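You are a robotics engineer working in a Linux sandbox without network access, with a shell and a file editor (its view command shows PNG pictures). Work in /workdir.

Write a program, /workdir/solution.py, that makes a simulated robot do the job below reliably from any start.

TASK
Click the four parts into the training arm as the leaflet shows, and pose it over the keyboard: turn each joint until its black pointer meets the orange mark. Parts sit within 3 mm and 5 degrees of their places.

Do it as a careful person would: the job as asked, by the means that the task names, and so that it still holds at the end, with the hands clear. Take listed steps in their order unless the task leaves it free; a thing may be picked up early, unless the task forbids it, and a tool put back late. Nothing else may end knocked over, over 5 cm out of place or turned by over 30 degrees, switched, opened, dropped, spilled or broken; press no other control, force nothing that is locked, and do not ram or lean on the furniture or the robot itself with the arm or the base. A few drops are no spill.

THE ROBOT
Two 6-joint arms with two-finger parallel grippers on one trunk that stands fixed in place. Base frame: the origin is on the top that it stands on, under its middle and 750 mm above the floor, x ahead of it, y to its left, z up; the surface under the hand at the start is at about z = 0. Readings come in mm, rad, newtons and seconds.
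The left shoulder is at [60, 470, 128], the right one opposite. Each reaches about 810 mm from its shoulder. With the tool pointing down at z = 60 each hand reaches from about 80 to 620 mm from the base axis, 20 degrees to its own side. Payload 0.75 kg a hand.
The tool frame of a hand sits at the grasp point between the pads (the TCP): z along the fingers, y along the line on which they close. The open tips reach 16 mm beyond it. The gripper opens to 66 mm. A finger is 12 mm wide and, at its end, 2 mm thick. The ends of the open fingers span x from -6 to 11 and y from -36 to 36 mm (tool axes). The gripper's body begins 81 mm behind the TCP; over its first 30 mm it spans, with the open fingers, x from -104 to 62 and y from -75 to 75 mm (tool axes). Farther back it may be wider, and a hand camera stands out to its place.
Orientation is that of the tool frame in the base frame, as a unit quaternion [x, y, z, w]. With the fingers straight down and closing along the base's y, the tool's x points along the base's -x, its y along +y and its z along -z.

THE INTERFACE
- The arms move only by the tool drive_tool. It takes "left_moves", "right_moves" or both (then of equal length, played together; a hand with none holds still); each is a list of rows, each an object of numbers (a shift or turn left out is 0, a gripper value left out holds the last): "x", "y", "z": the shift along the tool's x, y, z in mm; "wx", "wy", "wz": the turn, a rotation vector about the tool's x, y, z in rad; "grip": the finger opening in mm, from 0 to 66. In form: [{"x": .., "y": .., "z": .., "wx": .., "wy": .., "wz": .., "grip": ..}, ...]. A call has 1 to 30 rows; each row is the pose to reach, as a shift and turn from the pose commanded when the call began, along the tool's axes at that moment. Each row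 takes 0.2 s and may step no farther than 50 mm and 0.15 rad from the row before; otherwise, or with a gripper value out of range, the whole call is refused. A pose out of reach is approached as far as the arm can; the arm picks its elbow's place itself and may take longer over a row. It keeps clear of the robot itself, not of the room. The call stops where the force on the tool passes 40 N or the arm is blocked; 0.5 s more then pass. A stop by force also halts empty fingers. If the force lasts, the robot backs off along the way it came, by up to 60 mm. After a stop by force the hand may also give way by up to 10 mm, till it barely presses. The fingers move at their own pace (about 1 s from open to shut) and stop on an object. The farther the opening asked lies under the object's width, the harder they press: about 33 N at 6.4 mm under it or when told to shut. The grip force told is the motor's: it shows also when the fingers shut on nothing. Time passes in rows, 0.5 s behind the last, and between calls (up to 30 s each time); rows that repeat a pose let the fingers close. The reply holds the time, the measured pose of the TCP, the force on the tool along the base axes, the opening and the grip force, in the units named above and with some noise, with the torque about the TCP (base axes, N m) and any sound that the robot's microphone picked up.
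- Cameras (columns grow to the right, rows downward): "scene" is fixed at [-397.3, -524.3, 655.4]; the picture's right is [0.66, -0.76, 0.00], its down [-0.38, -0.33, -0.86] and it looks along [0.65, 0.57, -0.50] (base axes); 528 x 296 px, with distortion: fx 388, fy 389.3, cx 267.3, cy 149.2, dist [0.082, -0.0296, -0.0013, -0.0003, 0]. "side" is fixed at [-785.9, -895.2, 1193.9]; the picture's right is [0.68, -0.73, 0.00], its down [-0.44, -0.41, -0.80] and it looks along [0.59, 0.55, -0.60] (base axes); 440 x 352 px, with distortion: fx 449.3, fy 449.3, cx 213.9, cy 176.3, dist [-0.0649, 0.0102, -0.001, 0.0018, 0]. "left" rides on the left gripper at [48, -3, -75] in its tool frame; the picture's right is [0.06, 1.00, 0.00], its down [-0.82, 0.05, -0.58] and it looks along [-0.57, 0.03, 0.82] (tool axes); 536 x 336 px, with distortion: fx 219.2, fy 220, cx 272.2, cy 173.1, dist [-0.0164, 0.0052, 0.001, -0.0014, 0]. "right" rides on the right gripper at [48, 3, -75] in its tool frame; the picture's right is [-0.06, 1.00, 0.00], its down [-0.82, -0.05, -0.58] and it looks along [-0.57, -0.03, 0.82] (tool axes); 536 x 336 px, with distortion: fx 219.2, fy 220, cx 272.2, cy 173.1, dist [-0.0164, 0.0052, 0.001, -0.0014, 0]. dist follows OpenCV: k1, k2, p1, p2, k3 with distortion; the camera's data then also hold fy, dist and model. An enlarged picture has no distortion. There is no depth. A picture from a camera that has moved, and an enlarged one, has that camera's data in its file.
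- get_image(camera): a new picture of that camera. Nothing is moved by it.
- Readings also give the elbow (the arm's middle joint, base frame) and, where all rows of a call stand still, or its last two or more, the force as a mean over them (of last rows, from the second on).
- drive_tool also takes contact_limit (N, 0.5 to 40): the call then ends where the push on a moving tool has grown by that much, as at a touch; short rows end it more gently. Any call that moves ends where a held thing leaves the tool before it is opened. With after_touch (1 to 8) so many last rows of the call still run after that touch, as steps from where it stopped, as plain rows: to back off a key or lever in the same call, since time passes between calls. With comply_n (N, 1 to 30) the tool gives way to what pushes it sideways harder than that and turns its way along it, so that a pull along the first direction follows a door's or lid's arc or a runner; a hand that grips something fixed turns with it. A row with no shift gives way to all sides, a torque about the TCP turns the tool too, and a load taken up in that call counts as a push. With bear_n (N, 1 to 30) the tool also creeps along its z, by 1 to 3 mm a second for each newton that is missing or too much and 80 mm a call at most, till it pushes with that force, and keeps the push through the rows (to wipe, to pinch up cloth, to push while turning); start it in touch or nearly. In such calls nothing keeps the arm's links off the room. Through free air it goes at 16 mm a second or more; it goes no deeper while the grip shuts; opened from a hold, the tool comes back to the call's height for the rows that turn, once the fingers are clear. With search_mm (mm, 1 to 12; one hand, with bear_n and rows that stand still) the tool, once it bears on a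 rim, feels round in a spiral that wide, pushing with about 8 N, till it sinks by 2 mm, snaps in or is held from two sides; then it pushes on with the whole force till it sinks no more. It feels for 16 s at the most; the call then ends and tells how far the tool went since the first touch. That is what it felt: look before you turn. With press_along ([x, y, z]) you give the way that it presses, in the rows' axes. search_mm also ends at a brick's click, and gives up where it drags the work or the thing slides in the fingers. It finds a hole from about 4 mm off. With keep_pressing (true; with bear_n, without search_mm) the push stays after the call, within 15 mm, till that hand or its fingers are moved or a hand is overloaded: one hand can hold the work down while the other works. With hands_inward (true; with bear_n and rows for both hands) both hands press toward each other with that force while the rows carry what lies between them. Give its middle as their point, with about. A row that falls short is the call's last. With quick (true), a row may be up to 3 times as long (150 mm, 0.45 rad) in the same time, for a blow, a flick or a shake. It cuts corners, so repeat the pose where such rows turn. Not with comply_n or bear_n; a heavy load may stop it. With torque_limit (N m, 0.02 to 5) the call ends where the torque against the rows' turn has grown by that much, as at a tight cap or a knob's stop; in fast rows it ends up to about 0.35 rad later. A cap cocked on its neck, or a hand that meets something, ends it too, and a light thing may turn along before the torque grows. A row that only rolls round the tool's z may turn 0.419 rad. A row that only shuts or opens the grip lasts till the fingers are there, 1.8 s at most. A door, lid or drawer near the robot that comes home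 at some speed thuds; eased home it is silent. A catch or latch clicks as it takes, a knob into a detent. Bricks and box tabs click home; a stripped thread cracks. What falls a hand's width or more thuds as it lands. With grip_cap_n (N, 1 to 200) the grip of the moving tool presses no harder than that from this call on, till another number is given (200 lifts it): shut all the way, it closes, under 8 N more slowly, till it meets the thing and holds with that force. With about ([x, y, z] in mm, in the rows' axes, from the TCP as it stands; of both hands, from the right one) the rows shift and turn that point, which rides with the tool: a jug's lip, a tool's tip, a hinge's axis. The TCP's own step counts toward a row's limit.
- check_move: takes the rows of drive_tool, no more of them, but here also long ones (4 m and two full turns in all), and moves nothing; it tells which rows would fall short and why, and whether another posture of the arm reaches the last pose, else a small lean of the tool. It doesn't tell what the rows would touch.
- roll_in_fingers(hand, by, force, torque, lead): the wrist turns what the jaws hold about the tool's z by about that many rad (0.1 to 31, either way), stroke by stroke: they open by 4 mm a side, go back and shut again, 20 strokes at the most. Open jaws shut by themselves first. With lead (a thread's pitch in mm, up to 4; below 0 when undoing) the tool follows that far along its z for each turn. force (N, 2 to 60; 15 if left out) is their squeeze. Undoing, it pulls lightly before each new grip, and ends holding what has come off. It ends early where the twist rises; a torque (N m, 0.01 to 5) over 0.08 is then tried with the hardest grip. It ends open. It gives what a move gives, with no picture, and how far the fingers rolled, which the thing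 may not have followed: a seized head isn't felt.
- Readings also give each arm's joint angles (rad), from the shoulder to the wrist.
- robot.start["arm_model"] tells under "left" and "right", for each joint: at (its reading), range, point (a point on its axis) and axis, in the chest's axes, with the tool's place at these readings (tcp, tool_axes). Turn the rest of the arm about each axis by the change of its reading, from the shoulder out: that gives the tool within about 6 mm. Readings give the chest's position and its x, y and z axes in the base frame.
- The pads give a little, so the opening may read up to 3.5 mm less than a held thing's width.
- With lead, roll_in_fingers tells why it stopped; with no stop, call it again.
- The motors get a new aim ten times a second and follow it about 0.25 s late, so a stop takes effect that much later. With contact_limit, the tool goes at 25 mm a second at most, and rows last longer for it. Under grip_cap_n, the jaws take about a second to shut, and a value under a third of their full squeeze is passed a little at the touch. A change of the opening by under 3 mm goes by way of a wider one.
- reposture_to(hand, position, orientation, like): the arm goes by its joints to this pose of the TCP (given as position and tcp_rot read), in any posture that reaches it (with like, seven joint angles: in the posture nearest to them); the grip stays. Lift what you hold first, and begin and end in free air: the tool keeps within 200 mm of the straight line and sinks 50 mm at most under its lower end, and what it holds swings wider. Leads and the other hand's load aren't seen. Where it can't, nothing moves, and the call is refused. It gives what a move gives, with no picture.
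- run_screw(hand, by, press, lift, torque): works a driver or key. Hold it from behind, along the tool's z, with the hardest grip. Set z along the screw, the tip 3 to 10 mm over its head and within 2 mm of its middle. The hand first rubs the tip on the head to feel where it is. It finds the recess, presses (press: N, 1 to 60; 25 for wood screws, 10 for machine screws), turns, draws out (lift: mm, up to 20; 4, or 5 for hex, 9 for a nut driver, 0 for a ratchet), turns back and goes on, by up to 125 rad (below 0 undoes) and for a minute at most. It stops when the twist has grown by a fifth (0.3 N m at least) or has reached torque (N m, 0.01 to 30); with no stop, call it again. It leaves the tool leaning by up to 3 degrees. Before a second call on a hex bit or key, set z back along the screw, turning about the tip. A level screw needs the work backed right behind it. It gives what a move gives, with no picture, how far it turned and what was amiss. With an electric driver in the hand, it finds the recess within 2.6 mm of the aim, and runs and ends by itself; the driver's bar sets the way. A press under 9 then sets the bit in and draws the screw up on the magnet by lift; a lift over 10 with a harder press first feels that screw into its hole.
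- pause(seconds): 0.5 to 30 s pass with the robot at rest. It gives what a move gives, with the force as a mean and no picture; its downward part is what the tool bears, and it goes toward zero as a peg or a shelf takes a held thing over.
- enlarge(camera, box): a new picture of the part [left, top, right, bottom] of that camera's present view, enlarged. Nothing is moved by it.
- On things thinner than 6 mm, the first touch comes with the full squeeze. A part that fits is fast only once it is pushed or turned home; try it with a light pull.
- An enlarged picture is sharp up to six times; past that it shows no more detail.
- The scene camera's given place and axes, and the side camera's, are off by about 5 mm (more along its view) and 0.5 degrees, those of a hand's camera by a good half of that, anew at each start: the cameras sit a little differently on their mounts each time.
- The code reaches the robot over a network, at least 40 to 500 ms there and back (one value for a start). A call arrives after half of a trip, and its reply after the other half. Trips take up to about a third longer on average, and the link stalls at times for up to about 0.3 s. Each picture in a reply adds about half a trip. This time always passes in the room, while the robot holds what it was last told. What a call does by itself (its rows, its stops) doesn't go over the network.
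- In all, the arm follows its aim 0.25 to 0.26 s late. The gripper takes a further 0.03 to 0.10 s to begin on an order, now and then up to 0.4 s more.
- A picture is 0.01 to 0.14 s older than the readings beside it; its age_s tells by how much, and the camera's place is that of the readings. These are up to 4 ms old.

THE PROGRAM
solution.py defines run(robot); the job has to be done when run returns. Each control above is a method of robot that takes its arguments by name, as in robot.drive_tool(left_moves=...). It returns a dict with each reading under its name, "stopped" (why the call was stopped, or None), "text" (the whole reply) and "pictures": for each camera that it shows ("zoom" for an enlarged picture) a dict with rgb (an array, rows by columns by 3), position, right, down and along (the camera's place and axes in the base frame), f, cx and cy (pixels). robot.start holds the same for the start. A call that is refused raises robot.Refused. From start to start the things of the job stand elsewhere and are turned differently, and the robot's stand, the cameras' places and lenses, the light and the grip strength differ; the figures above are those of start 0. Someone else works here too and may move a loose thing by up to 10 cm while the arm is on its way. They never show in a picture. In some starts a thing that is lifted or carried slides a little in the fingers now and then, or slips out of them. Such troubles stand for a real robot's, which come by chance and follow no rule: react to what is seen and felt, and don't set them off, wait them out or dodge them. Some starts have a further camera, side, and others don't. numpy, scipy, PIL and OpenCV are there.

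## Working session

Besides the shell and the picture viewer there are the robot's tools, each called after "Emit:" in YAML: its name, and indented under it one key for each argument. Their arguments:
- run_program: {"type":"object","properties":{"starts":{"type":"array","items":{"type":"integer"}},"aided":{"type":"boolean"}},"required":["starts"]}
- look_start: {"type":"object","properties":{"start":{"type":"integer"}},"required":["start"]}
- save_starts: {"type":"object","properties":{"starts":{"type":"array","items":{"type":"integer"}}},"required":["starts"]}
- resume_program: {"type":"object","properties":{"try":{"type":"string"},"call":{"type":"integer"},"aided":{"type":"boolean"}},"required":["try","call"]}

Start 0 reads:
time_s: 0.0
left_position: [320.7, 319.6, 270.6]
left_tcp_rot: [0.002, 1.0, 0.004, -0.008]
left_ft_force: [-0.4, 0.2, -0.1]
left_moment: [0.01, -0.04, -0.01]
left_grip_width: 65.8
left_grasp_force: 0.0
left_joint angles: [0.522, -0.175, 0.0, 1.623, 0.0, 1.712, 0.52]
left_elbow: [67.7, 467.7, 433.5]
right_position: [350.0, -41.8, 215.8]
right_tcp_rot: [-0.003, 1.0, -0.009, -0.006]
right_ft_force: [0.5, -0.4, -0.3]
right_moment: [0.02, -0.02, 0.01]
right_grip_width: 66.2
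right_grasp_force: 0.0
right_joint angles: [0.976, 0.689, 0.0, 0.562, 0.0, 1.911, 0.97]
right_elbow: [193.3, -276.3, 321.3]
chest position: [-0.0, 0.2, 127.7]
chest axes: [[1.0, -0.0002, 0.0], [0.0002, 1.0, 0.0], [0.0, 0.0, 1.0]]
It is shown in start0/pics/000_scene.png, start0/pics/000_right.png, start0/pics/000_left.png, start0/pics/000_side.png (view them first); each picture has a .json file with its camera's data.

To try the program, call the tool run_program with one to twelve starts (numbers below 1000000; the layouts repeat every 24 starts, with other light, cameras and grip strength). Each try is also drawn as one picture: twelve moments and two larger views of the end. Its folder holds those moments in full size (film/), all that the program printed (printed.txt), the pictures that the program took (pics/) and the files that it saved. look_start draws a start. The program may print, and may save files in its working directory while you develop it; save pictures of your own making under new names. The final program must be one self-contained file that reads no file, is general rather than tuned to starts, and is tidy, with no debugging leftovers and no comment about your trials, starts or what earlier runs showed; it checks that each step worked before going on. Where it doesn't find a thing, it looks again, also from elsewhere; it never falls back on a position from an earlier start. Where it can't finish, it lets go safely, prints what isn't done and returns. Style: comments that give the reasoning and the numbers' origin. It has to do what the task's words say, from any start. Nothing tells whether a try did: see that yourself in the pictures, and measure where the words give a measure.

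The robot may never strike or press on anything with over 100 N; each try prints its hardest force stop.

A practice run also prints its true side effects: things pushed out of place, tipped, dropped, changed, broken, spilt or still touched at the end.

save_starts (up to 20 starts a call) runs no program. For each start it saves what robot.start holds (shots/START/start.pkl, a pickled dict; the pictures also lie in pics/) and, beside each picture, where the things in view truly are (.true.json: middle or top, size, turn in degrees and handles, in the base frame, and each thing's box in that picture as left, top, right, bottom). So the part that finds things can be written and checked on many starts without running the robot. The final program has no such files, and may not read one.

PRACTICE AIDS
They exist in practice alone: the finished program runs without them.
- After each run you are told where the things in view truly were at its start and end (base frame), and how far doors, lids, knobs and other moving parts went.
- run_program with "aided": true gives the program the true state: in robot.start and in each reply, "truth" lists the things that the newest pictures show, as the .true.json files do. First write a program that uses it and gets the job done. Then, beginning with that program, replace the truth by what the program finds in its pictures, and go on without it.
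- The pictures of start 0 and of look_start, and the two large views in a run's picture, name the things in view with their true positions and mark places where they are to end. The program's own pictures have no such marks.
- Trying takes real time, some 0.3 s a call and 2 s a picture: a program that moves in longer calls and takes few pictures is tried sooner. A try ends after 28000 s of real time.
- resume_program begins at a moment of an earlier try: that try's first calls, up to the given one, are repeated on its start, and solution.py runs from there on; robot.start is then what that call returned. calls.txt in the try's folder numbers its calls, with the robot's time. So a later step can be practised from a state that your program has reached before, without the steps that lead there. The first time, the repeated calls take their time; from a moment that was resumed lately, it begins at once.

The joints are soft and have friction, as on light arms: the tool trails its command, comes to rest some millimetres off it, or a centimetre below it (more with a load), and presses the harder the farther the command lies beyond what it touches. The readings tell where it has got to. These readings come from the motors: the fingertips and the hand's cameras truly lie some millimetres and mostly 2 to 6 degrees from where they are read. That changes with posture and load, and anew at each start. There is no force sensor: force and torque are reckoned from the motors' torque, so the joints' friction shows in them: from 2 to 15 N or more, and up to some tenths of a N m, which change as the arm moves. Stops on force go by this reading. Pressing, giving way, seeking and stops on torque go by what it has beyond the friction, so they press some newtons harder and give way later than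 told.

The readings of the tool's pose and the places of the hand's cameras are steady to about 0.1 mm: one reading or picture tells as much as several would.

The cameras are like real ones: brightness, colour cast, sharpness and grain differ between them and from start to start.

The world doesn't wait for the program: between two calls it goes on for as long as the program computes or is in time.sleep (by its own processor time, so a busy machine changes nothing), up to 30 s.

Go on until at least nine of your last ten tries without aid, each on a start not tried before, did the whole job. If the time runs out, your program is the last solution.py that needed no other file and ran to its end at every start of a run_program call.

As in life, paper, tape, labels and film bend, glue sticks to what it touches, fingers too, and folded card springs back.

```bash
cd /workdir; ls -laR . | head -50; cat start0/pics/*.json; nproc; free -g; python3 -c "import cv2, scipy, numpy; print(cv2.__version__, scipy.__version__, numpy.__version__)"
```

```text
.:
total 16
drwxr-xr-x  4 agent agent 4096 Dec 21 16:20 .
drwxr-xr-x 22 root  root  4096 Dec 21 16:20 ..
drwxr-xr-x  2 agent agent 4096 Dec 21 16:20 pics
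drwxr-xr-x  3 agent agent 4096 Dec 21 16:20 start0

./pics:
total 8
drwxr-xr-x 2 agent agent 4096 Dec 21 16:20 .
drwxr-xr-x 4 agent agent 4096 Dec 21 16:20 ..

./start0:
total 12
drwxr-xr-x 3 agent agent 4096 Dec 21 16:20 .
drwxr-xr-x 4 agent agent 4096 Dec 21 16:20 ..
drwxr-xr-x 2 agent agent 4096 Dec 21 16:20 pics

./start0/pics:
total 984
drwxr-xr-x 2 agent agent   4096 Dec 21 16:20 .
drwxr-xr-x 3 agent agent   4096 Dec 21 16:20 ..
-rw-r--r-- 1 agent agent    272 Jan  1  1970 000_left.json
-rw-r--r-- 1 agent agent 244471 Jan  1  1970 000_left.png
-rw-r--r-- 1 agent agent    274 Jan  1  1970 000_right.json
-rw-r--r-- 1 agent agent 218095 Jan  1  1970 000_right.png
-rw-r--r-- 1 agent agent    271 Jan  1  1970 000_scene.json
-rw-r--r-- 1 agent agent 271813 Jan  1  1970 000_scene.png
-rw-r--r-- 1 agent agent    275 Jan  1  1970 000_side.json
-rw-r--r-- 1 agent agent 239031 Jan  1  1970 000_side.png
{"position": [274.5, 316.0, 347.0], "right": [-0.0564, 0.9983, 0.009], "down": [0.8255, 0.0415, 0.5629], "along": [0.5616, 0.0392, -0.8265], "f": 219.2, "cx": 272.2, "cy": 173.1, "fy": 220.0, "dist": [-0.0164, 0.0052, 0.001, -0.0014, 0], "model": "radial", "age_s": 0.124}{"position": [303.5, -37.9, 291.5], "right": [0.0554, 0.9983, -0.0195], "down": [0.8235, -0.0346, 0.5663], "along": [0.5647, -0.0474, -0.824], "f": 219.2, "cx": 272.2, "cy": 173.1, "fy": 220.0, "dist": [-0.0164, 0.0052, 0.001, -0.0014, 0], "model": "radial", "age_s": 0.124}{"position": [-397.3, -524.3, 655.4], "right": [0.6557, -0.755, 0.0], "down": [-0.38, -0.33, -0.8641], "along": [0.6525, 0.5666, -0.5032], "f": 388.0, "cx": 267.3, "cy": 149.2, "fy": 389.3, "dist": [0.082, -0.0296, -0.0013, -0.0003, 0], "model": "radial", "age_s": 0.121}{"position": [-785.9, -895.2, 1193.9], "right": [0.6816, -0.7318, 0.0], "down":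 [-0.4376, -0.4076, -0.8015], "along": [0.5865, 0.5463, -0.598], "f": 449.3, "cx": 213.9, "cy": 176.3, "fy": 449.3, "dist": [-0.0649, 0.0102, -0.001, 0.0018, 0], "model": "radial", "age_s": 0.125}2
               total        used        free      shared  buff/cache   available
Mem:               3           0           3           0           0           3
Swap:              0           0           0
4.12.0 1.16.1 2.3.5
```

View /workdir/start0/pics/000_scene.png

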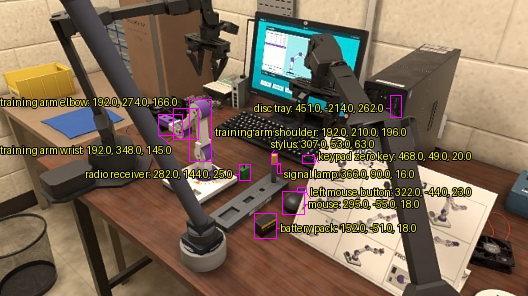

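View /workdir/start0/pics/000_right.png

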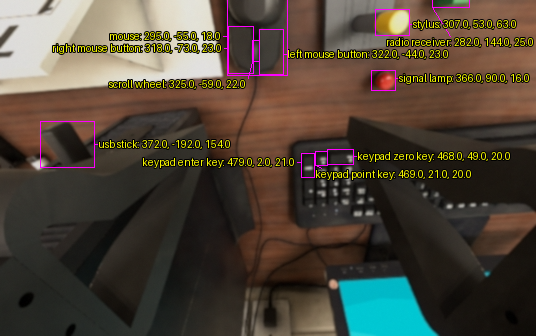

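View /workdir/start0/pics/000_left.png

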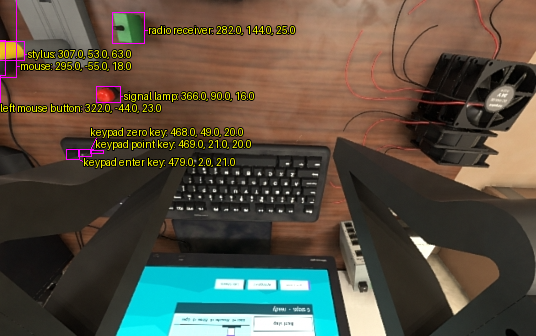

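View /workdir/start0/pics/000_side.png

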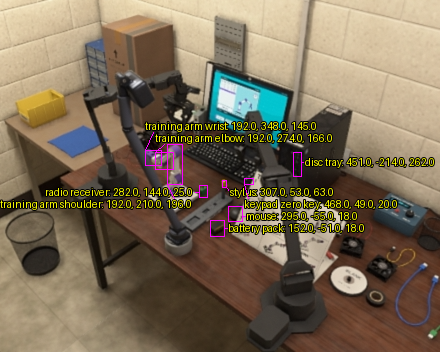

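Emit:
save_starts:
  starts: [0,1,2,3,4,5,6,7,8,9,10,11]

```text
shots/0: start.pkl, pics/000_scene.true.json, pics/000_right.true.json, pics/000_left.true.json, pics/000_side.true.json
shots/1: start.pkl, pics/000_scene.true.json, pics/000_right.true.json, pics/000_left.true.json, pics/000_side.true.json
shots/2: start.pkl, pics/000_scene.true.json, pics/000_right.true.json, pics/000_left.true.json, pics/000_side.true.json
shots/3: start.pkl, pics/000_scene.true.json, pics/000_right.true.json, pics/000_left.true.json, pics/000_side.true.json
start 4: the simulator could not run this start; take another
shots/5: start.pkl, pics/000_scene.true.json, pics/000_right.true.json, pics/000_left.true.json, pics/000_side.true.json
shots/6: start.pkl, pics/000_scene.true.json, pics/000_right.true.json, pics/000_left.true.json, pics/000_side.true.json
shots/7: start.pkl, pics/000_scene.true.json, pics/000_right.true.json, pics/000_left.true.json, pics/000_side.true.json
shots/8: start.pkl, pics/000_scene.true.json, pics/000_right.true.json, pics/000_left.true.json, pics/000_side.true.json
shots/9: start.pkl, pics/000_scene.true.json, pics/000_right.true.json, pics/000_left.true.json, pics/000_side.true.json
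shots/10: start.pkl, pics/000_scene.true.json, pics/000_right.true.json, pics/000_left.true.json, pics/000_side.true.json
shots/11: start.pkl, pics/000_scene.true.json, pics/000_right.true.json, pics/000_left.true.json, pics/000_side.true.json
```

Emit:
look_start:
  start: 1

```text
time_s: 0.0
left_position: [269.7, 378.1, 322.3]
left_tcp_rot: [-0.001, 1.0, 0.003, -0.007]
left_ft_force: [0.1, -0.1, -0.2]
left_moment: [-0.05, 0.01, 0.01]
left_grip_width: 66.3
left_grasp_force: 0.1
left_joint angles: [0.414, -0.37, 0.0, 1.627, 0.0, 1.902, 0.414]
left_elbow: [11.4, 492.3, 427.9]
right_position: [394.2, -471.1, 202.0]
right_tcp_rot: [0.004, 1.0, -0.001, -0.011]
right_ft_force: [0.0, 0.0, -0.9]
right_moment: [-0.02, -0.03, 0.02]
right_grip_width: 66.0
right_grasp_force: 0.1
right_joint angles: [-0.002, -0.065, 0.0, 1.735, -0.002, 1.494, 0.003]
right_elbow: [97.2, -469.9, 431.8]
chest position: [-0.0, -0.0, 128.1]
chest axes: [[1.0, 0.0, 0.0], [0.0, 1.0, 0.0], [0.0, 0.0, 1.0]]
pictures: runs/002_start1/pics/000_scene.png, runs/002_start1/pics/000_right.png, runs/002_start1/pics/000_left.png, runs/002_start1/pics/000_side.png
```

```bash
cd /workdir; ls -R shots/0 runs; for f in shots/0/pics/*.true.json; do echo $f; cat $f; echo; done; python3 -c "
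import pickle
d=pickle.load(open('shots/0/start.pkl','rb'))
for k,v in d.items():
    if k=='pictures':
        for c,p in v.items(): print(c,{a:(b if a!='rgb' else b.shape) for a,b in p.items()})
    else: print(k,repr(v))
"
```

```text
runs:
002_start1

runs/002_start1:
pics

runs/002_start1/pics:
000_left.json
000_left.png
000_right.json
000_right.png
000_scene.json
000_scene.png
000_side.json
000_side.png

shots/0:
pics
start.pkl

shots/0/pics:
000_left.json
000_left.png
000_left.true.json
000_right.json
000_right.png
000_right.true.json
000_scene.json
000_scene.png
000_scene.true.json
000_side.json
000_side.png
000_side.true.json
shots/0/pics/000_left.true.json
{"time_s": 0.0, "things": [{"name": "battery pack", "centre": [152.0, -51.0, 18.0], "size": [50.0, 28.0, 36.0], "yaw": -7.0, "tilt": 0, "foot_top_z": [0.0, 36.0]}, {"name": "radio receiver", "centre": [282.0, 144.0, 25.0], "size": [30.0, 16.0, 50.0], "yaw": 177.0, "tilt": 0, "foot_top_z": [0.0, 50.0], "box": [112, 12, 144, 43]}, {"name": "signal lamp", "centre": [366.0, 90.0, 16.0], "size": [20.0, 20.0, 31.0], "yaw": 40.0, "tilt": 0, "foot_top_z": [0.0, 31.0], "box": [96, 86, 120, 102]}, {"name": "stylus", "centre": [307.0, 53.0, 63.0], "size": [15.0, 15.0, 86.0], "yaw": 2.0, "tilt": 0, "foot_top_z": [20.0, 106.0], "box": [-11, 41, 24, 60]}, {"name": "usb stick", "centre": [372.0, -192.0, 154.0], "size": [19.0, 10.0, 46.0], "yaw": -177.0, "tilt": 90, "foot_top_z": [145.0, 164.0]}, {"name": "training arm elbow", "centre": [192.0, 274.0, 166.0], "moves": "turns", "axis": [-1.0, 0.0, 0.0], "pivot": [192.0, 210.0, 230.0], "now": 45.0, "shut_open": [-75.0, 45.0]}, {"name": "training arm wrist", "centre": [192.0, 348.0, 145.0], "moves": "turns", "axis": [-1.0, 0.0, 0.0], "pivot": [192.0, 295.0, 145.0], "now": -45.0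, "shut_open": [-75.0, 75.0]}, {"name": "training arm shoulder", "centre": [192.0, 210.0, 196.0], "moves": "turns", "axis": [-1.0, 0.0, 0.0], "pivot": [192.0, 210.0, 100.0], "now": 0.0, "shut_open": [-30.0, 75.0]}, {"name": "left mouse button", "centre": [322.0, -44.0, 23.0], "handles": [[327.0, -45.0, 27.0]], "moves": "slides", "axis": [0.0, 0.0, -1.0], "now": -0.0, "shut_open": [0.0, 1.0], "box": [-11, 40, 5, 75]}, {"name": "scroll wheel", "centre": [325.0, -59.0, 22.0], "moves": "turns", "axis": [-0.14, -0.99, 0.0], "pivot": [325.0, -59.0, 22.0], "now": -0.0, "shut_open": [0.0, 360.0]}, {"name": "right mouse button", "centre": [318.0, -73.0, 23.0], "handles": [[323.0, -73.0, 27.0]], "moves": "slides", "axis": [0.0, 0.0, -1.0], "now": -0.0, "shut_open": [0.0, 1.0]}, {"name": "disc tray", "centre": [451.0, -214.0, 262.0], "handles": [[390.0, -222.0, 290.0]], "moves": "slides", "axis": [-1.0, -0.05, 0.0], "now": 0.0, "shut_open": [0.0, 130.0]}, {"name": "mouse", "centre": [295.0, -55.0, 18.0], "size": [62.0, 114.0, 36.0], "yaw": -98.0, "tilt": 0, "foot_top_z": [0.0, 37.0], "box": [-11, -2, 16, 77]}, {"name": "keypad point key", "centre": [469.0, 21.0, 20.0], "handles": [[469.0, 21.0, 25.0]], "moves": "slides", "axis": [0.07, 0.0, -1.0], "now": -0.0, "shut_open": [0.0, 4.0], "box": [78, 149, 91, 156]}, {"name": "keypad enter key", "centre": [479.0, 2.0, 21.0], "handles": [[479.0, 2.0, 26.0]], "moves": "slides", "axis": [0.07, 0.0, -1.0], "now": -0.0, "shut_open": [0.0, 4.0], "box": [66, 149, 79, 159]}, {"name": "keypad zero key", "centre": [468.0, 49.0, 20.0], "handles": [[469.0, 49.0, 25.0]], "moves": "slides", "axis": [0.07, 0.0, -1.0], "now": -0.0, "shut_open": [0.0, 4.0], "box": [90, 150, 103, 153]}]}
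shots/0/pics/000_right.true.json
{"time_s": 0.0, "things": [{"name": "battery pack", "centre": [152.0, -51.0, 18.0], "size": [50.0, 28.0, 36.0], "yaw": -7.0, "tilt": 0, "foot_top_z": [0.0, 36.0]}, {"name": "radio receiver", "centre": [282.0, 144.0, 25.0], "size": [30.0, 16.0, 50.0], "yaw": 177.0, "tilt": 0, "foot_top_z": [0.0, 50.0], "box": [432, -1, 469, 7]}, {"name": "signal lamp", "centre": [366.0, 90.0, 16.0], "size": [20.0, 20.0, 31.0], "yaw": 40.0, "tilt": 0, "foot_top_z": [0.0, 31.0], "box": [371, 70, 395, 90]}, {"name": "stylus", "centre": [307.0, 53.0, 63.0], "size": [15.0, 15.0, 86.0], "yaw": 2.0, "tilt": 0, "foot_top_z": [20.0, 106.0], "box": [375, 9, 409, 35]}, {"name": "usb stick", "centre": [372.0, -192.0, 154.0], "size": [19.0, 10.0, 46.0], "yaw": -177.0, "tilt": 90, "foot_top_z": [145.0, 164.0], "box": [40, 121, 94, 167]}, {"name": "training arm elbow", "centre": [192.0, 274.0, 166.0], "moves": "turns", "axis": [-1.0, 0.0, 0.0], "pivot": [192.0, 210.0, 230.0], "now": 45.0, "shut_open": [-75.0, 45.0]}, {"name": "training arm wrist", "centre": [192.0, 348.0, 145.0], "moves": "turns", "axis": [-1.0, 0.0, 0.0], "pivot": [192.0, 295.0, 145.0], "now": -45.0, "shut_open": [-75.0, 75.0]}, {"name": "training arm shoulder", "centre": [192.0, 210.0, 196.0], "moves": "turns", "axis": [-1.0, 0.0, 0.0], "pivot": [192.0, 210.0, 100.0], "now": 0.0, "shut_open": [-30.0, 75.0]}, {"name": "left mouse button", "centre": [322.0, -44.0, 23.0], "handles": [[327.0, -45.0, 27.0]], "moves": "slides", "axis": [0.0, 0.0, -1.0], "now": -0.0, "shut_open": [0.0, 1.0], "box": [259, 29, 283, 74]}, {"name": "scroll wheel", "centre": [325.0, -59.0, 22.0], "moves": "turns", "axis": [-0.14, -0.99, 0.0], "pivot": [325.0, -59.0, 22.0], "now": -0.0, "shut_open": [0.0, 360.0], "box": [252, 40, 259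, 61]}, {"name": "right mouse button", "centre": [318.0, -73.0, 23.0], "handles": [[323.0, -73.0, 27.0]], "moves": "slides", "axis": [0.0, 0.0, -1.0], "now": -0.0, "shut_open": [0.0, 1.0], "box": [228, 26, 253, 73]}, {"name": "disc tray", "centre": [451.0, -214.0, 262.0], "handles": [[390.0, -222.0, 290.0]], "moves": "slides", "axis": [-1.0, -0.05, 0.0], "now": 0.0, "shut_open": [0.0, 130.0]}, {"name": "mouse", "centre": [295.0, -55.0, 18.0], "size": [62.0, 114.0, 36.0], "yaw": -98.0, "tilt": 0, "foot_top_z": [0.0, 37.0], "box": [227, -2, 287, 75]}, {"name": "keypad point key", "centre": [469.0, 21.0, 20.0], "handles": [[469.0, 21.0, 25.0]], "moves": "slides", "axis": [0.07, 0.0, -1.0], "now": -0.0, "shut_open": [0.0, 4.0], "box": [315, 151, 327, 165]}, {"name": "keypad enter key", "centre": [479.0, 2.0, 21.0], "handles": [[479.0, 2.0, 26.0]], "moves": "slides", "axis": [0.07, 0.0, -1.0], "now": -0.0, "shut_open": [0.0, 4.0], "box": [301, 153, 314, 177]}, {"name": "keypad zero key", "centre": [468.0, 49.0, 20.0], "handles": [[469.0, 49.0, 25.0]], "moves": "slides", "axis": [0.07, 0.0, -1.0], "now": -0.0, "shut_open": [0.0, 4.0], "box": [327, 149, 353, 164]}]}
shots/0/pics/000_scene.true.json
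{"time_s": 0.0, "things": [{"name": "battery pack", "centre": [152.0, -51.0, 18.0], "size": [50.0, 28.0, 36.0], "yaw": -7.0, "tilt": 0, "foot_top_z": [0.0, 36.0], "box": [254, 213, 276, 238]}, {"name": "radio receiver", "centre": [282.0, 144.0, 25.0], "size": [30.0, 16.0, 50.0], "yaw": 177.0, "tilt": 0, "foot_top_z": [0.0, 50.0], "box": [239, 164, 250, 180]}, {"name": "signal lamp", "centre": [366.0, 90.0, 16.0], "size": [20.0, 20.0, 31.0], "yaw": 40.0, "tilt": 0, "foot_top_z": [0.0, 31.0], "box": [277, 163, 280, 173]}, {"name": "stylus", "centre": [307.0, 53.0, 63.0], "size": [15.0, 15.0, 86.0], "yaw": 2.0, "tilt": 0, "foot_top_z": [20.0, 106.0], "box": [271, 153, 277, 164]}, {"name": "usb stick", "centre": [372.0, -192.0, 154.0], "size": [19.0, 10.0, 46.0], "yaw": -177.0, "tilt": 90, "foot_top_z": [145.0, 164.0]}, {"name": "training arm elbow", "centre": [192.0, 274.0, 166.0], "moves": "turns", "axis": [-1.0, 0.0, 0.0], "pivot": [192.0, 210.0, 230.0], "now": 45.0, "shut_open": [-75.0, 45.0], "box": [173, 108, 198, 139]}, {"name": "training arm wrist", "centre": [192.0, 348.0, 145.0], "moves": "turns", "axis": [-1.0, 0.0, 0.0], "pivot": [192.0, 295.0, 145.0], "now": -45.0, "shut_open": [-75.0, 75.0], "box": [158, 114, 182, 135]}, {"name": "training arm shoulder", "centre": [192.0, 210.0, 196.0], "moves": "turns", "axis": [-1.0, 0.0, 0.0], "pivot": [192.0, 210.0, 100.0], "now": 0.0, "shut_open": [-30.0, 75.0], "box": [189, 99, 211, 161]}, {"name": "left mouse button", "centre": [322.0, -44.0, 23.0], "handles": [[327.0, -45.0, 27.0]], "moves": "slides", "axis": [0.0, 0.0, -1.0], "now": -0.0, "shut_open": [0.0, 1.0], "box": [297, 187, 306, 192]}, {"name": "scroll wheel", "centre": [325.0, -59.0, 22.0], "moves": "turns", "axis": [-0.14, -0.99, 0.0], "pivot": [325.0, -59.0,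 22.0], "now": -0.0, "shut_open": [0.0, 360.0]}, {"name": "right mouse button", "centre": [318.0, -73.0, 23.0], "handles": [[323.0, -73.0, 27.0]], "moves": "slides", "axis": [0.0, 0.0, -1.0], "now": -0.0, "shut_open": [0.0, 1.0]}, {"name": "disc tray", "centre": [451.0, -214.0, 262.0], "handles": [[390.0, -222.0, 290.0]], "moves": "slides", "axis": [-1.0, -0.05, 0.0], "now": 0.0, "shut_open": [0.0, 130.0], "box": [390, 95, 401, 117]}, {"name": "mouse", "centre": [295.0, -55.0, 18.0], "size": [62.0, 114.0, 36.0], "yaw": -98.0, "tilt": 0, "foot_top_z": [0.0, 37.0], "box": [282, 191, 304, 214]}, {"name": "keypad point key", "centre": [469.0, 21.0, 20.0], "handles": [[469.0, 21.0, 25.0]], "moves": "slides", "axis": [0.07, 0.0, -1.0], "now": -0.0, "shut_open": [0.0, 4.0]}, {"name": "keypad enter key", "centre": [479.0, 2.0, 21.0], "handles": [[479.0, 2.0, 26.0]], "moves": "slides", "axis": [0.07, 0.0, -1.0], "now": -0.0, "shut_open": [0.0, 4.0]}, {"name": "keypad zero key", "centre": [468.0, 49.0, 20.0], "handles": [[469.0, 49.0, 25.0]], "moves": "slides", "axis": [0.07, 0.0, -1.0], "now": -0.0, "shut_open": [0.0, 4.0], "box": [302, 155, 314, 163]}]}
shots/0/pics/000_side.true.json
{"time_s": 0.0, "things": [{"name": "battery pack", "centre": [152.0, -51.0, 18.0], "size": [50.0, 28.0, 36.0], "yaw": -7.0, "tilt": 0, "foot_top_z": [0.0, 36.0], "box": [210, 220, 224, 236]}, {"name": "radio receiver", "centre": [282.0, 144.0, 25.0], "size": [30.0, 16.0, 50.0], "yaw": 177.0, "tilt": 0, "foot_top_z": [0.0, 50.0], "box": [199, 185, 207, 197]}, {"name": "signal lamp", "centre": [366.0, 90.0, 16.0], "size": [20.0, 20.0, 31.0], "yaw": 40.0, "tilt": 0, "foot_top_z": [0.0, 31.0]}, {"name": "stylus", "centre": [307.0, 53.0, 63.0], "size": [15.0, 15.0, 86.0], "yaw": 2.0, "tilt": 0, "foot_top_z":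 [20.0, 106.0], "box": [222, 180, 226, 187]}, {"name": "usb stick", "centre": [372.0, -192.0, 154.0], "size": [19.0, 10.0, 46.0], "yaw": -177.0, "tilt": 90, "foot_top_z": [145.0, 164.0]}, {"name": "training arm elbow", "centre": [192.0, 274.0, 166.0], "moves": "turns", "axis": [-1.0, 0.0, 0.0], "pivot": [192.0, 210.0, 230.0], "now": 45.0, "shut_open": [-75.0, 45.0], "box": [155, 152, 173, 169]}, {"name": "training arm wrist", "centre": [192.0, 348.0, 145.0], "moves": "turns", "axis": [-1.0, 0.0, 0.0], "pivot": [192.0, 295.0, 145.0], "now": -45.0, "shut_open": [-75.0, 75.0], "box": [145, 150, 161, 165]}, {"name": "training arm shoulder", "centre": [192.0, 210.0, 196.0], "moves": "turns", "axis": [-1.0, 0.0, 0.0], "pivot": [192.0, 210.0, 100.0], "now": 0.0, "shut_open": [-30.0, 75.0], "box": [167, 144, 182, 184]}, {"name": "left mouse button", "centre": [322.0, -44.0, 23.0], "handles": [[327.0, -45.0, 27.0]], "moves": "slides", "axis": [0.0, 0.0, -1.0], "now": -0.0, "shut_open": [0.0, 1.0]}, {"name": "scroll wheel", "centre": [325.0, -59.0, 22.0], "moves": "turns", "axis": [-0.14, -0.99, 0.0], "pivot": [325.0, -59.0, 22.0], "now": -0.0, "shut_open": [0.0, 360.0]}, {"name": "right mouse button", "centre": [318.0, -73.0, 23.0], "handles": [[323.0, -73.0, 27.0]], "moves": "slides", "axis": [0.0, 0.0, -1.0], "now": -0.0, "shut_open": [0.0, 1.0]}, {"name": "disc tray", "centre": [451.0, -214.0, 262.0], "handles": [[390.0, -222.0, 290.0]], "moves": "slides", "axis": [-1.0, -0.05, 0.0], "now": 0.0, "shut_open": [0.0, 130.0], "box": [293, 152, 301, 176]}, {"name": "mouse", "centre": [295.0, -55.0, 18.0], "size": [62.0, 114.0, 36.0], "yaw": -98.0, "tilt": 0, "foot_top_z": [0.0, 37.0], "box": [228, 206, 242, 221]}, {"name": "keypad point key", "centre": [469.0, 21.0, 20.0], "handles":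 [[469.0, 21.0, 25.0]], "moves": "slides", "axis": [0.07, 0.0, -1.0], "now": -0.0, "shut_open": [0.0, 4.0]}, {"name": "keypad enter key", "centre": [479.0, 2.0, 21.0], "handles": [[479.0, 2.0, 26.0]], "moves": "slides", "axis": [0.07, 0.0, -1.0], "now": -0.0, "shut_open": [0.0, 4.0]}, {"name": "keypad zero key", "centre": [468.0, 49.0, 20.0], "handles": [[469.0, 49.0, 25.0]], "moves": "slides", "axis": [0.07, 0.0, -1.0], "now": -0.0, "shut_open": [0.0, 4.0], "box": [244, 178, 253, 184]}]}
stopped None
text 'time_s: 0.0\nleft_position: [320.7, 319.6, 270.6]\nleft_tcp_rot: [0.002, 1.0, 0.004, -0.008]\nleft_ft_force: [-0.4, 0.2, -0.1]\nleft_moment: [0.01, -0.04, -0.01]\nleft_grip_width: 65.8\nleft_grasp_force: 0.0\nleft_joint angles: [0.522, -0.175, 0.0, 1.623, 0.0, 1.712, 0.52]\nleft_elbow: [67.7, 467.7, 433.5]\nright_position: [350.0, -41.8, 215.8]\nright_tcp_rot: [-0.003, 1.0, -0.009, -0.006]\nright_ft_force: [0.5, -0.4, -0.3]\nright_moment: [0.02, -0.02, 0.01]\nright_grip_width: 66.2\nright_grasp_force: 0.0\nright_joint angles: [0.976, 0.689, 0.0, 0.562, 0.0, 1.911, 0.97]\nright_elbow: [193.3, -276.3, 321.3]\nchest position: [-0.0, 0.2, 127.7]\nchest axes: [[1.0, -0.0002, 0.0], [0.0002, 1.0, 0.0], [0.0, 0.0, 1.0]]'
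time_s 0.0
left_position [320.7, 319.6, 270.6]
left_tcp_rot [0.002, 1.0, 0.004, -0.008]
left_ft_force [-0.4, 0.2, -0.1]
left_moment [0.01, -0.04, -0.01]
left_grip_width 65.8
left_grasp_force 0.0
left_joint angles [0.522, -0.175, 0.0, 1.623, 0.0, 1.712, 0.52]
left_elbow [67.7, 467.7, 433.5]
right_position [350.0, -41.8, 215.8]
right_tcp_rot [-0.003, 1.0, -0.009, -0.006]
right_ft_force [0.5, -0.4, -0.3]
right_moment [0.02, -0.02, 0.01]
right_grip_width 66.2
right_grasp_force 0.0
right_joint angles [0.976, 0.689, 0.0, 0.562, 0.0, 1.911, 0.97]
right_elbow [193.3, -276.3, 321.3]
chest position [-0.0, 0.2, 127.7]
chest axes [[1.0, -0.0002, 0.0], [0.0002, 1.0, 0.0], [0.0, 0.0, 1.0]]
scene {'position': array([-397.3, -524.3,  655.4]), 'right': array([ 0.6557, -0.755 ,  0.    ]), 'down': array([-0.38  , -0.33  , -0.8641]), 'along': array([ 0.6525,  0.5666, -0.5032]), 'f': 388.0, 'cx': 267.3, 'cy': 149.2, 'fy': 389.3, 'dist': array([ 0.082 , -0.0296, -0.0013, -0.0003,  0.    ]), 'model': 'radial', 'age_s': 0.121, 'rgb': (296, 528, 3)}
right {'position': array([303.5, -37.9, 291.5]), 'right': array([ 0.0554,  0.9983, -0.0195]), 'down': array([ 0.8235, -0.0346,  0.5663]), 'along': array([ 0.5647, -0.0474, -0.824 ]), 'f': 219.2, 'cx': 272.2, 'cy': 173.1, 'fy': 220.0, 'dist': array([-0.0164,  0.0052,  0.001 , -0.0014,  0.    ]), 'model': 'radial', 'age_s': 0.124, 'rgb': (336, 536, 3)}
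left {'position': array([274.5, 316. , 347. ]), 'right': array([-0.0564,  0.9983,  0.009 ]), 'down': array([0.8255, 0.0415, 0.5629]), 'along': array([ 0.5616,  0.0392, -0.8265]), 'f': 219.2, 'cx': 272.2, 'cy': 173.1, 'fy': 220.0, 'dist': array([-0.0164,  0.0052,  0.001 , -0.0014,  0.    ]), 'model': 'radial', 'age_s': 0.124, 'rgb': (336, 536, 3)}
side {'position': array([-785.9, -895.2, 1193.9]), 'right': array([ 0.6816, -0.7318,  0.    ]), 'down': array([-0.4376, -0.4076, -0.8015]), 'along': array([ 0.5865,  0.5463, -0.598 ]), 'f': 449.3, 'cx': 213.9, 'cy': 176.3, 'fy': 449.3, 'dist': array([-0.0649,  0.0102, -0.001 ,  0.0018,  0.    ]), 'model': 'radial', 'age_s': 0.125, 'rgb': (352, 440, 3)}
arm_model {'left': {'at': [0.52273, -0.17401, 0.0, 1.62281, 0.0007, 1.7113, 0.51941], 'range': [[-3.05433, 3.05433], [-1.81514, 1.22173], [0.0, 0.0], [0.03491, 3.10669], [-3.05433, 3.05433], [-1.8326, 2.19911], [-3.05433, 3.05433]], 'point': [[60.0, 470.0, -48.0], [60.0, 470.0, 0.0], [60.0, 470.0, 0.0], [65.8, 466.7, 305.8], [237.8, 367.6, 330.2], [323.8, 318.0, 342.4], [322.1, 318.9, 237.6]], 'axis': [[0.0, 0.0, -1.0], [0.4992, 0.8665, 0.0], [0.0, 0.0, 0.0], [0.4992, 0.8665, 0.0], [-0.8601, 0.4955, -0.1218], [0.4992, 0.8665, -0.0007], [0.0164, -0.0086, 0.9998]], 'slides': [False, False, False, False, False, False, False], 'tcp': [320.6, 319.7, 142.6], 'tool_axes': [[-0.9999, 0.0025, 0.0156], [0.0026, 1.0, 0.0086], [-0.0156, 0.0086, -0.9998]]}, 'right': {'at': [0.97581, 0.68975, 0.0, 0.56269, 0.00035, 1.91131, 0.96953], 'range': [[-3.05433, 3.05433], [-1.81514, 1.22173], [0.0, 0.0], [0.03491, 3.10669], [-3.05433, 3.05433], [-1.8326, 2.19911], [-3.05433, 3.05433]], 'point': [[60.0, -470.0, -48.0], [60.0, -470.0, 0.0], [60.0, -470.0, 0.0], [192.7, -273.8, 193.5], [299.2, -116.5, 256.1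], [352.4, -37.9, 287.4], [351.1, -39.8, 182.7]], 'axis': [[0.0, 0.0, 1.0], [-0.8282, 0.5605, 0.0], [0.0, 0.0, 0.0], [-0.8282, 0.5605, 0.0], [0.5323, 0.7866, 0.3129], [-0.8282, 0.5604, 0.0004], [-0.0127, -0.0182, -0.9998]], 'slides': [False, False, False, False, False, False, False], 'tcp': [350.0, -41.5, 87.7], 'tool_axes': [[-0.9999, -0.0055, 0.0121], [-0.0058, 0.9998, -0.0181], [-0.012, -0.0182, -0.9998]]}}
```

View /workdir/runs/002_start1/pics/000_scene.png

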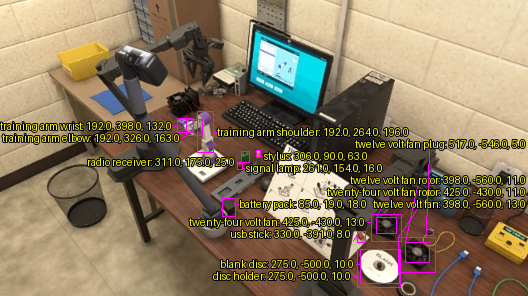

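```bash
cd /workdir; mkdir -p v; cat > tools_sum.py <<'E'
import json,glob,sys,pickle
for s in sorted(int(p.split('/')[1]) for p in glob.glob('shots/*') ):
    th={}
    for f in glob.glob(f'shots/{s}/pics/*.true.json'):
        for t in json.load(open(f))['things']: th[t['name']]=t
    try: d=pickle.load(open(f'shots/{s}/start.pkl','rb'))
    except Exception: continue
    print('start',s,list(d['pictures']), d['left_position'],d['right_position'], d['pictures']['scene']['position'], d['pictures']['scene']['rgb'].shape,d['pictures']['left']['rgb'].shape,d['pictures']['left']['f'])
    for n in ['battery pack','radio receiver','signal lamp','stylus','mouse']:
        if n in th: print('   ',n,th[n]['centre'],th[n]['yaw'],th[n]['size'])
    for n in th:
        if n.startswith('training'): print('   ',n,th[n].get('centre'),th[n].get('pivot'),th[n].get('axis'),th[n].get('now'),th[n].get('shut_open'))
E
python3 tools_sum.py
python3 -c "
from PIL import Image
for s in [0,1,2,3]:
    im=Image.open(f'shots/{s}/pics/000_scene.png'); im.resize((im.width*3,im.height*3),Image.LANCZOS).save(f'v/s{s}.png')
"
```

```text
start 0 ['scene', 'right', 'left', 'side'] [320.7, 319.6, 270.6] [350.0, -41.8, 215.8] [-397.3 -524.3  655.4] (296, 528, 3) (336, 536, 3) 219.2
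    battery pack [152.0, -51.0, 18.0] -7.0 [50.0, 28.0, 36.0]
    radio receiver [282.0, 144.0, 25.0] 177.0 [30.0, 16.0, 50.0]
    signal lamp [366.0, 90.0, 16.0] 40.0 [20.0, 20.0, 31.0]
    stylus [307.0, 53.0, 63.0] 2.0 [15.0, 15.0, 86.0]
    mouse [295.0, -55.0, 18.0] -98.0 [62.0, 114.0, 36.0]
    training arm elbow [192.0, 274.0, 166.0] [192.0, 210.0, 230.0] [-1.0, 0.0, 0.0] 45.0 [-75.0, 45.0]
    training arm wrist [192.0, 348.0, 145.0] [192.0, 295.0, 145.0] [-1.0, 0.0, 0.0] -45.0 [-75.0, 75.0]
    training arm shoulder [192.0, 210.0, 196.0] [192.0, 210.0, 100.0] [-1.0, 0.0, 0.0] 0.0 [-30.0, 75.0]
start 1 ['scene', 'right', 'left', 'side'] [269.7, 378.1, 322.3] [394.2, -471.1, 202.0] [-484.5 -744.4 1128.9] (296, 528, 3) (336, 536, 3) 219.2
    battery pack [85.0, 19.0, 18.0] 80.0 [50.0, 28.0, 36.0]
    radio receiver [311.0, 175.0, 25.0] 167.0 [30.0, 16.0, 50.0]
    signal lamp [261.0, 154.0, 16.0] -104.0 [20.0, 20.0, 31.0]
    stylus [306.0, 90.0, 63.0] 1.0 [15.0, 15.0, 86.0]
    training arm elbow [192.0, 326.0, 163.0] [192.0, 265.0, 230.0] [-1.0, 0.0, 0.0] 45.0 [-75.0, 45.0]
    training arm shoulder [192.0, 264.0, 196.0] [192.0, 260.0, 100.0] [-1.0, 0.0, 0.0] 2.5 [-30.0, 75.0]
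    training arm wrist [192.0, 398.0, 132.0] [192.0, 346.0, 141.0] [-1.0, 0.0, 0.0] -36.9 [-75.0, 75.0]
start 2 ['scene', 'right', 'left', 'side'] [273.6, 369.4, 326.5] [286.8, -15.8, 216.2] [-113.1   38.4  641.5] (296, 528, 3) (336, 536, 3) 219.2
    battery pack [109.0, -31.0, 18.0] 110.0 [50.0, 28.0, 36.0]
    radio receiver [359.0, 228.0, 25.0] -42.0 [30.0, 16.0, 50.0]
    signal lamp [347.0, 166.0, 16.0] 80.0 [20.0, 20.0, 31.0]
    stylus [330.0, 55.0, 63.0] 0.0 [15.0, 15.0, 86.0]
    mouse [295.0, -55.0, 18.0] -98.0 [62.0, 114.0, 36.0]
    training arm wrist [192.0, 348.0, 145.0] [192.0, 295.0, 145.0] [-1.0, 0.0, 0.0] -45.0 [-75.0, 75.0]
    training arm elbow [192.0, 274.0, 166.0] [192.0, 210.0, 230.0] [-1.0, 0.0, 0.0] 45.0 [-75.0, 45.0]
    training arm shoulder [192.0, 210.0, 196.0] [192.0, 210.0, 100.0] [-1.0, 0.0, 0.0] 0.0 [-30.0, 75.0]
start 3 ['scene', 'right', 'left', 'side'] [283.9, 212.5, 311.4] [347.4, -55.9, 215.9] [-305.1 -474.4  835.7] (296, 528, 3) (336, 536, 3) 219.2
    battery pack [154.0, -9.0, 25.0] 2.0 [50.0, 28.0, 36.0]
    radio receiver [321.0, 142.0, 25.0] 67.0 [30.0, 16.0, 50.0]
    signal lamp [203.0, -105.0, 16.0] -101.0 [20.0, 20.0, 31.0]
    stylus [336.0, -2.0, 63.0] 2.0 [15.0, 15.0, 86.0]
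    mouse [295.0, -105.0, 18.0] -98.0 [62.0, 114.0, 36.0]
    training arm shoulder [192.0, 160.0, 196.0] [192.0, 160.0, 100.0] [-1.0, 0.0, 0.0] 0.0 [-30.0, 75.0]
    training arm elbow [192.0, 224.0, 166.0] [192.0, 160.0, 230.0] [-1.0, 0.0, 0.0] 45.0 [-75.0, 45.0]
    training arm wrist [192.0, 298.0, 145.0] [192.0, 245.0, 145.0] [-1.0, 0.0, 0.0] -45.0 [-75.0, 75.0]
start 5 ['scene', 'right', 'left', 'side'] [389.8, 288.9, 247.3] [344.6, -77.7, 216.1] [-234.  -624.7  679.5] (296, 528, 3) (336, 536, 3) 219.2
    battery pack [158.0, 72.0, 25.0] -5.0 [50.0, 28.0, 36.0]
    radio receiver [198.0, -23.0, 25.0] 128.0 [30.0, 16.0, 50.0]
    signal lamp [389.0, -41.0, 16.0] 128.0 [20.0, 20.0, 31.0]
    stylus [340.0, 57.0, 63.0] -5.0 [15.0, 15.0, 86.0]
    mouse [295.0, -55.0, 18.0] -98.0 [62.0, 114.0, 36.0]
    training arm elbow [192.0, 274.0, 166.0] [192.0, 210.0, 230.0] [-1.0, 0.0, 0.0] 45.0 [-75.0, 45.0]
    training arm shoulder [192.0, 210.0, 196.0] [192.0, 210.0, 100.0] [-1.0, 0.0, 0.0] 0.0 [-30.0, 75.0]
    training arm wrist [192.0, 348.0, 145.0] [192.0, 295.0, 145.0] [-1.0, 0.0, 0.0] -45.0 [-75.0, 75.0]
start 6 ['scene', 'right', 'left', 'side'] [335.2, 299.1, 275.4] [347.9, -67.3, 215.8] [-205.3 -506.4  832. ] (296, 528, 3) (336, 536, 3) 219.2
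    battery pack [114.0, -48.0, 18.0] -50.0 [50.0, 28.0, 36.0]
    radio receiver [386.0, 34.0, 25.0] -119.0 [30.0, 16.0, 50.0]
    signal lamp [335.0, 118.0, 16.0] -100.0 [20.0, 20.0, 31.0]
    stylus [320.0, 43.0, 63.0] -1.0 [15.0, 15.0, 86.0]
    mouse [295.0, -55.0, 18.0] -98.0 [62.0, 114.0, 36.0]
    training arm elbow [192.0, 274.0, 166.0] [192.0, 210.0, 230.0] [-1.0, 0.0, 0.0] 45.0 [-75.0, 45.0]
    training arm shoulder [192.0, 210.0, 196.0] [192.0, 210.0, 100.0] [-1.0, 0.0, 0.0] 0.0 [-30.0, 75.0]
    training arm wrist [192.0, 348.0, 145.0] [192.0, 295.0, 145.0] [-1.0, 0.0, 0.0] -45.0 [-75.0, 75.0]
start 7 ['scene', 'right', 'left', 'side'] [372.0, 370.4, 260.6] [395.6, -471.9, 253.6] [-376.  -641.4 1257.6] (296, 528, 3) (336, 536, 3) 219.2
    battery pack [92.0, 23.0, 18.0] -26.0 [50.0, 28.0, 36.0]
    radio receiver [348.0, 179.0, 25.0] -24.0 [30.0, 16.0, 50.0]
    signal lamp [385.0, 72.0, 16.0] -36.0 [20.0, 20.0, 31.0]
    stylus [330.0, 105.0, 63.0] 0.0 [15.0, 15.0, 86.0]
    training arm elbow [192.0, 326.0, 163.0] [192.0, 265.0, 230.0] [-1.0, 0.0, 0.0] 45.0 [-75.0, 45.0]
    training arm shoulder [192.0, 264.0, 196.0] [192.0, 260.0, 100.0] [-1.0, 0.0, 0.0] 2.5 [-30.0, 75.0]
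    training arm wrist [192.0, 399.0, 133.0] [192.0, 346.0, 141.0] [-1.0, 0.0, 0.0] -38.4 [-75.0, 75.0]
start 8 ['scene', 'right', 'left', 'side'] [327.5, 261.3, 265.5] [285.9, -33.9, 238.7] [-413.9 -650.   544.6] (296, 528, 3) (336, 536, 3) 219.2
    battery pack [119.0, -82.0, 18.0] -171.0 [50.0, 28.0, 36.0]
    radio receiver [378.0, 101.0, 25.0] -152.0 [30.0, 16.0, 50.0]
    signal lamp [283.0, 99.0, 16.0] 115.0 [20.0, 20.0, 31.0]
    stylus [305.0, 28.0, 63.0] 2.0 [15.0, 15.0, 86.0]
    mouse [295.0, -105.0, 18.0] -98.0 [62.0, 114.0, 36.0]
    training arm elbow [192.0, 224.0, 166.0] [192.0, 160.0, 230.0] [-1.0, 0.0, 0.0] 45.0 [-75.0, 45.0]
    training arm shoulder [192.0, 160.0, 196.0] [192.0, 160.0, 100.0] [-1.0, 0.0, 0.0] 0.0 [-30.0, 75.0]
    training arm wrist [192.0, 298.0, 145.0] [192.0, 245.0, 145.0] [-1.0, 0.0, 0.0] -45.0 [-75.0, 75.0]
    training arm turret [192.0, 160.0, 68.0] [192.0, 160.0, 26.0] [0.0, 0.0, 1.0] 90.0 [-45.0, 135.0]
start 9 ['scene', 'right', 'left', 'side'] [360.3, 390.8, 312.6] [394.4, -472.3, 201.9] [-324.2 -578.8  884.3] (296, 528, 3) (336, 536, 3) 219.2
    battery pack [57.0, 116.0, 18.0] -76.0 [50.0, 28.0, 36.0]
    radio receiver [293.0, 245.0, 25.0] -126.0 [30.0, 16.0, 50.0]
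    signal lamp [350.0, 245.0, 16.0] -1.0 [20.0, 20.0, 31.0]
    stylus [334.0, 122.0, 63.0] -2.0 [15.0, 15.0, 86.0]
    training arm elbow [192.0, 326.0, 163.0] [192.0, 265.0, 230.0] [-1.0, 0.0, 0.0] 45.0 [-75.0, 45.0]
    training arm shoulder [192.0, 264.0, 196.0] [192.0, 260.0, 100.0] [-1.0, 0.0, 0.0] 2.5 [-30.0, 75.0]
    training arm wrist [192.0, 399.0, 134.0] [192.0, 346.0, 141.0] [-1.0, 0.0, 0.0] -39.2 [-75.0, 75.0]
start 10 ['scene', 'right', 'left', 'side'] [311.9, 280.0, 338.7] [347.9, -67.1, 215.6] [-378.2 -779.6 1018.7] (296, 528, 3) (336, 536, 3) 219.2
    battery pack [67.0, -70.0, 18.0] 112.0 [50.0, 28.0, 36.0]
    radio receiver [303.0, 183.0, 25.0] 33.0 [30.0, 16.0, 50.0]
    signal lamp [383.0, 19.0, 16.0] 159.0 [20.0, 20.0, 31.0]
    stylus [297.0, 51.0, 63.0] 4.0 [15.0, 15.0, 86.0]
    mouse [295.0, -55.0, 18.0] -98.0 [62.0, 114.0, 36.0]
    training arm shoulder [192.0, 210.0, 196.0] [192.0, 210.0, 100.0] [-1.0, 0.0, 0.0] 0.0 [-30.0, 75.0]
    training arm elbow [192.0, 274.0, 166.0] [192.0, 210.0, 230.0] [-1.0, 0.0, 0.0] 45.0 [-75.0, 45.0]
    training arm wrist [192.0, 348.0, 145.0] [192.0, 295.0, 145.0] [-1.0, 0.0, 0.0] -45.0 [-75.0, 75.0]
start 11 ['scene', 'right', 'left', 'side'] [322.0, 365.3, 291.3] [304.0, -27.8, 243.0] [-448.3 -690.8 1047. ] (296, 528, 3) (336, 536, 3) 219.2
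    battery pack [145.0, 52.0, 25.0] 2.0 [50.0, 28.0, 36.0]
    radio receiver [204.0, -57.0, 25.0] 159.0 [30.0, 16.0, 50.0]
    signal lamp [288.0, 222.0, 16.0] 69.0 [20.0, 20.0, 31.0]
    stylus [327.0, 58.0, 63.0] 2.0 [15.0, 15.0, 86.0]
    mouse [295.0, -55.0, 18.0] -98.0 [62.0, 114.0, 36.0]
    training arm wrist [192.0, 348.0, 145.0] [192.0, 295.0, 145.0] [-1.0, 0.0, 0.0] -45.0 [-75.0, 75.0]
    training arm elbow [192.0, 274.0, 166.0] [192.0, 210.0, 230.0] [-1.0, 0.0, 0.0] 45.0 [-75.0, 45.0]
    training arm shoulder [192.0, 210.0, 196.0] [192.0, 210.0, 100.0] [-1.0, 0.0, 0.0] 0.0 [-30.0, 75.0]
```

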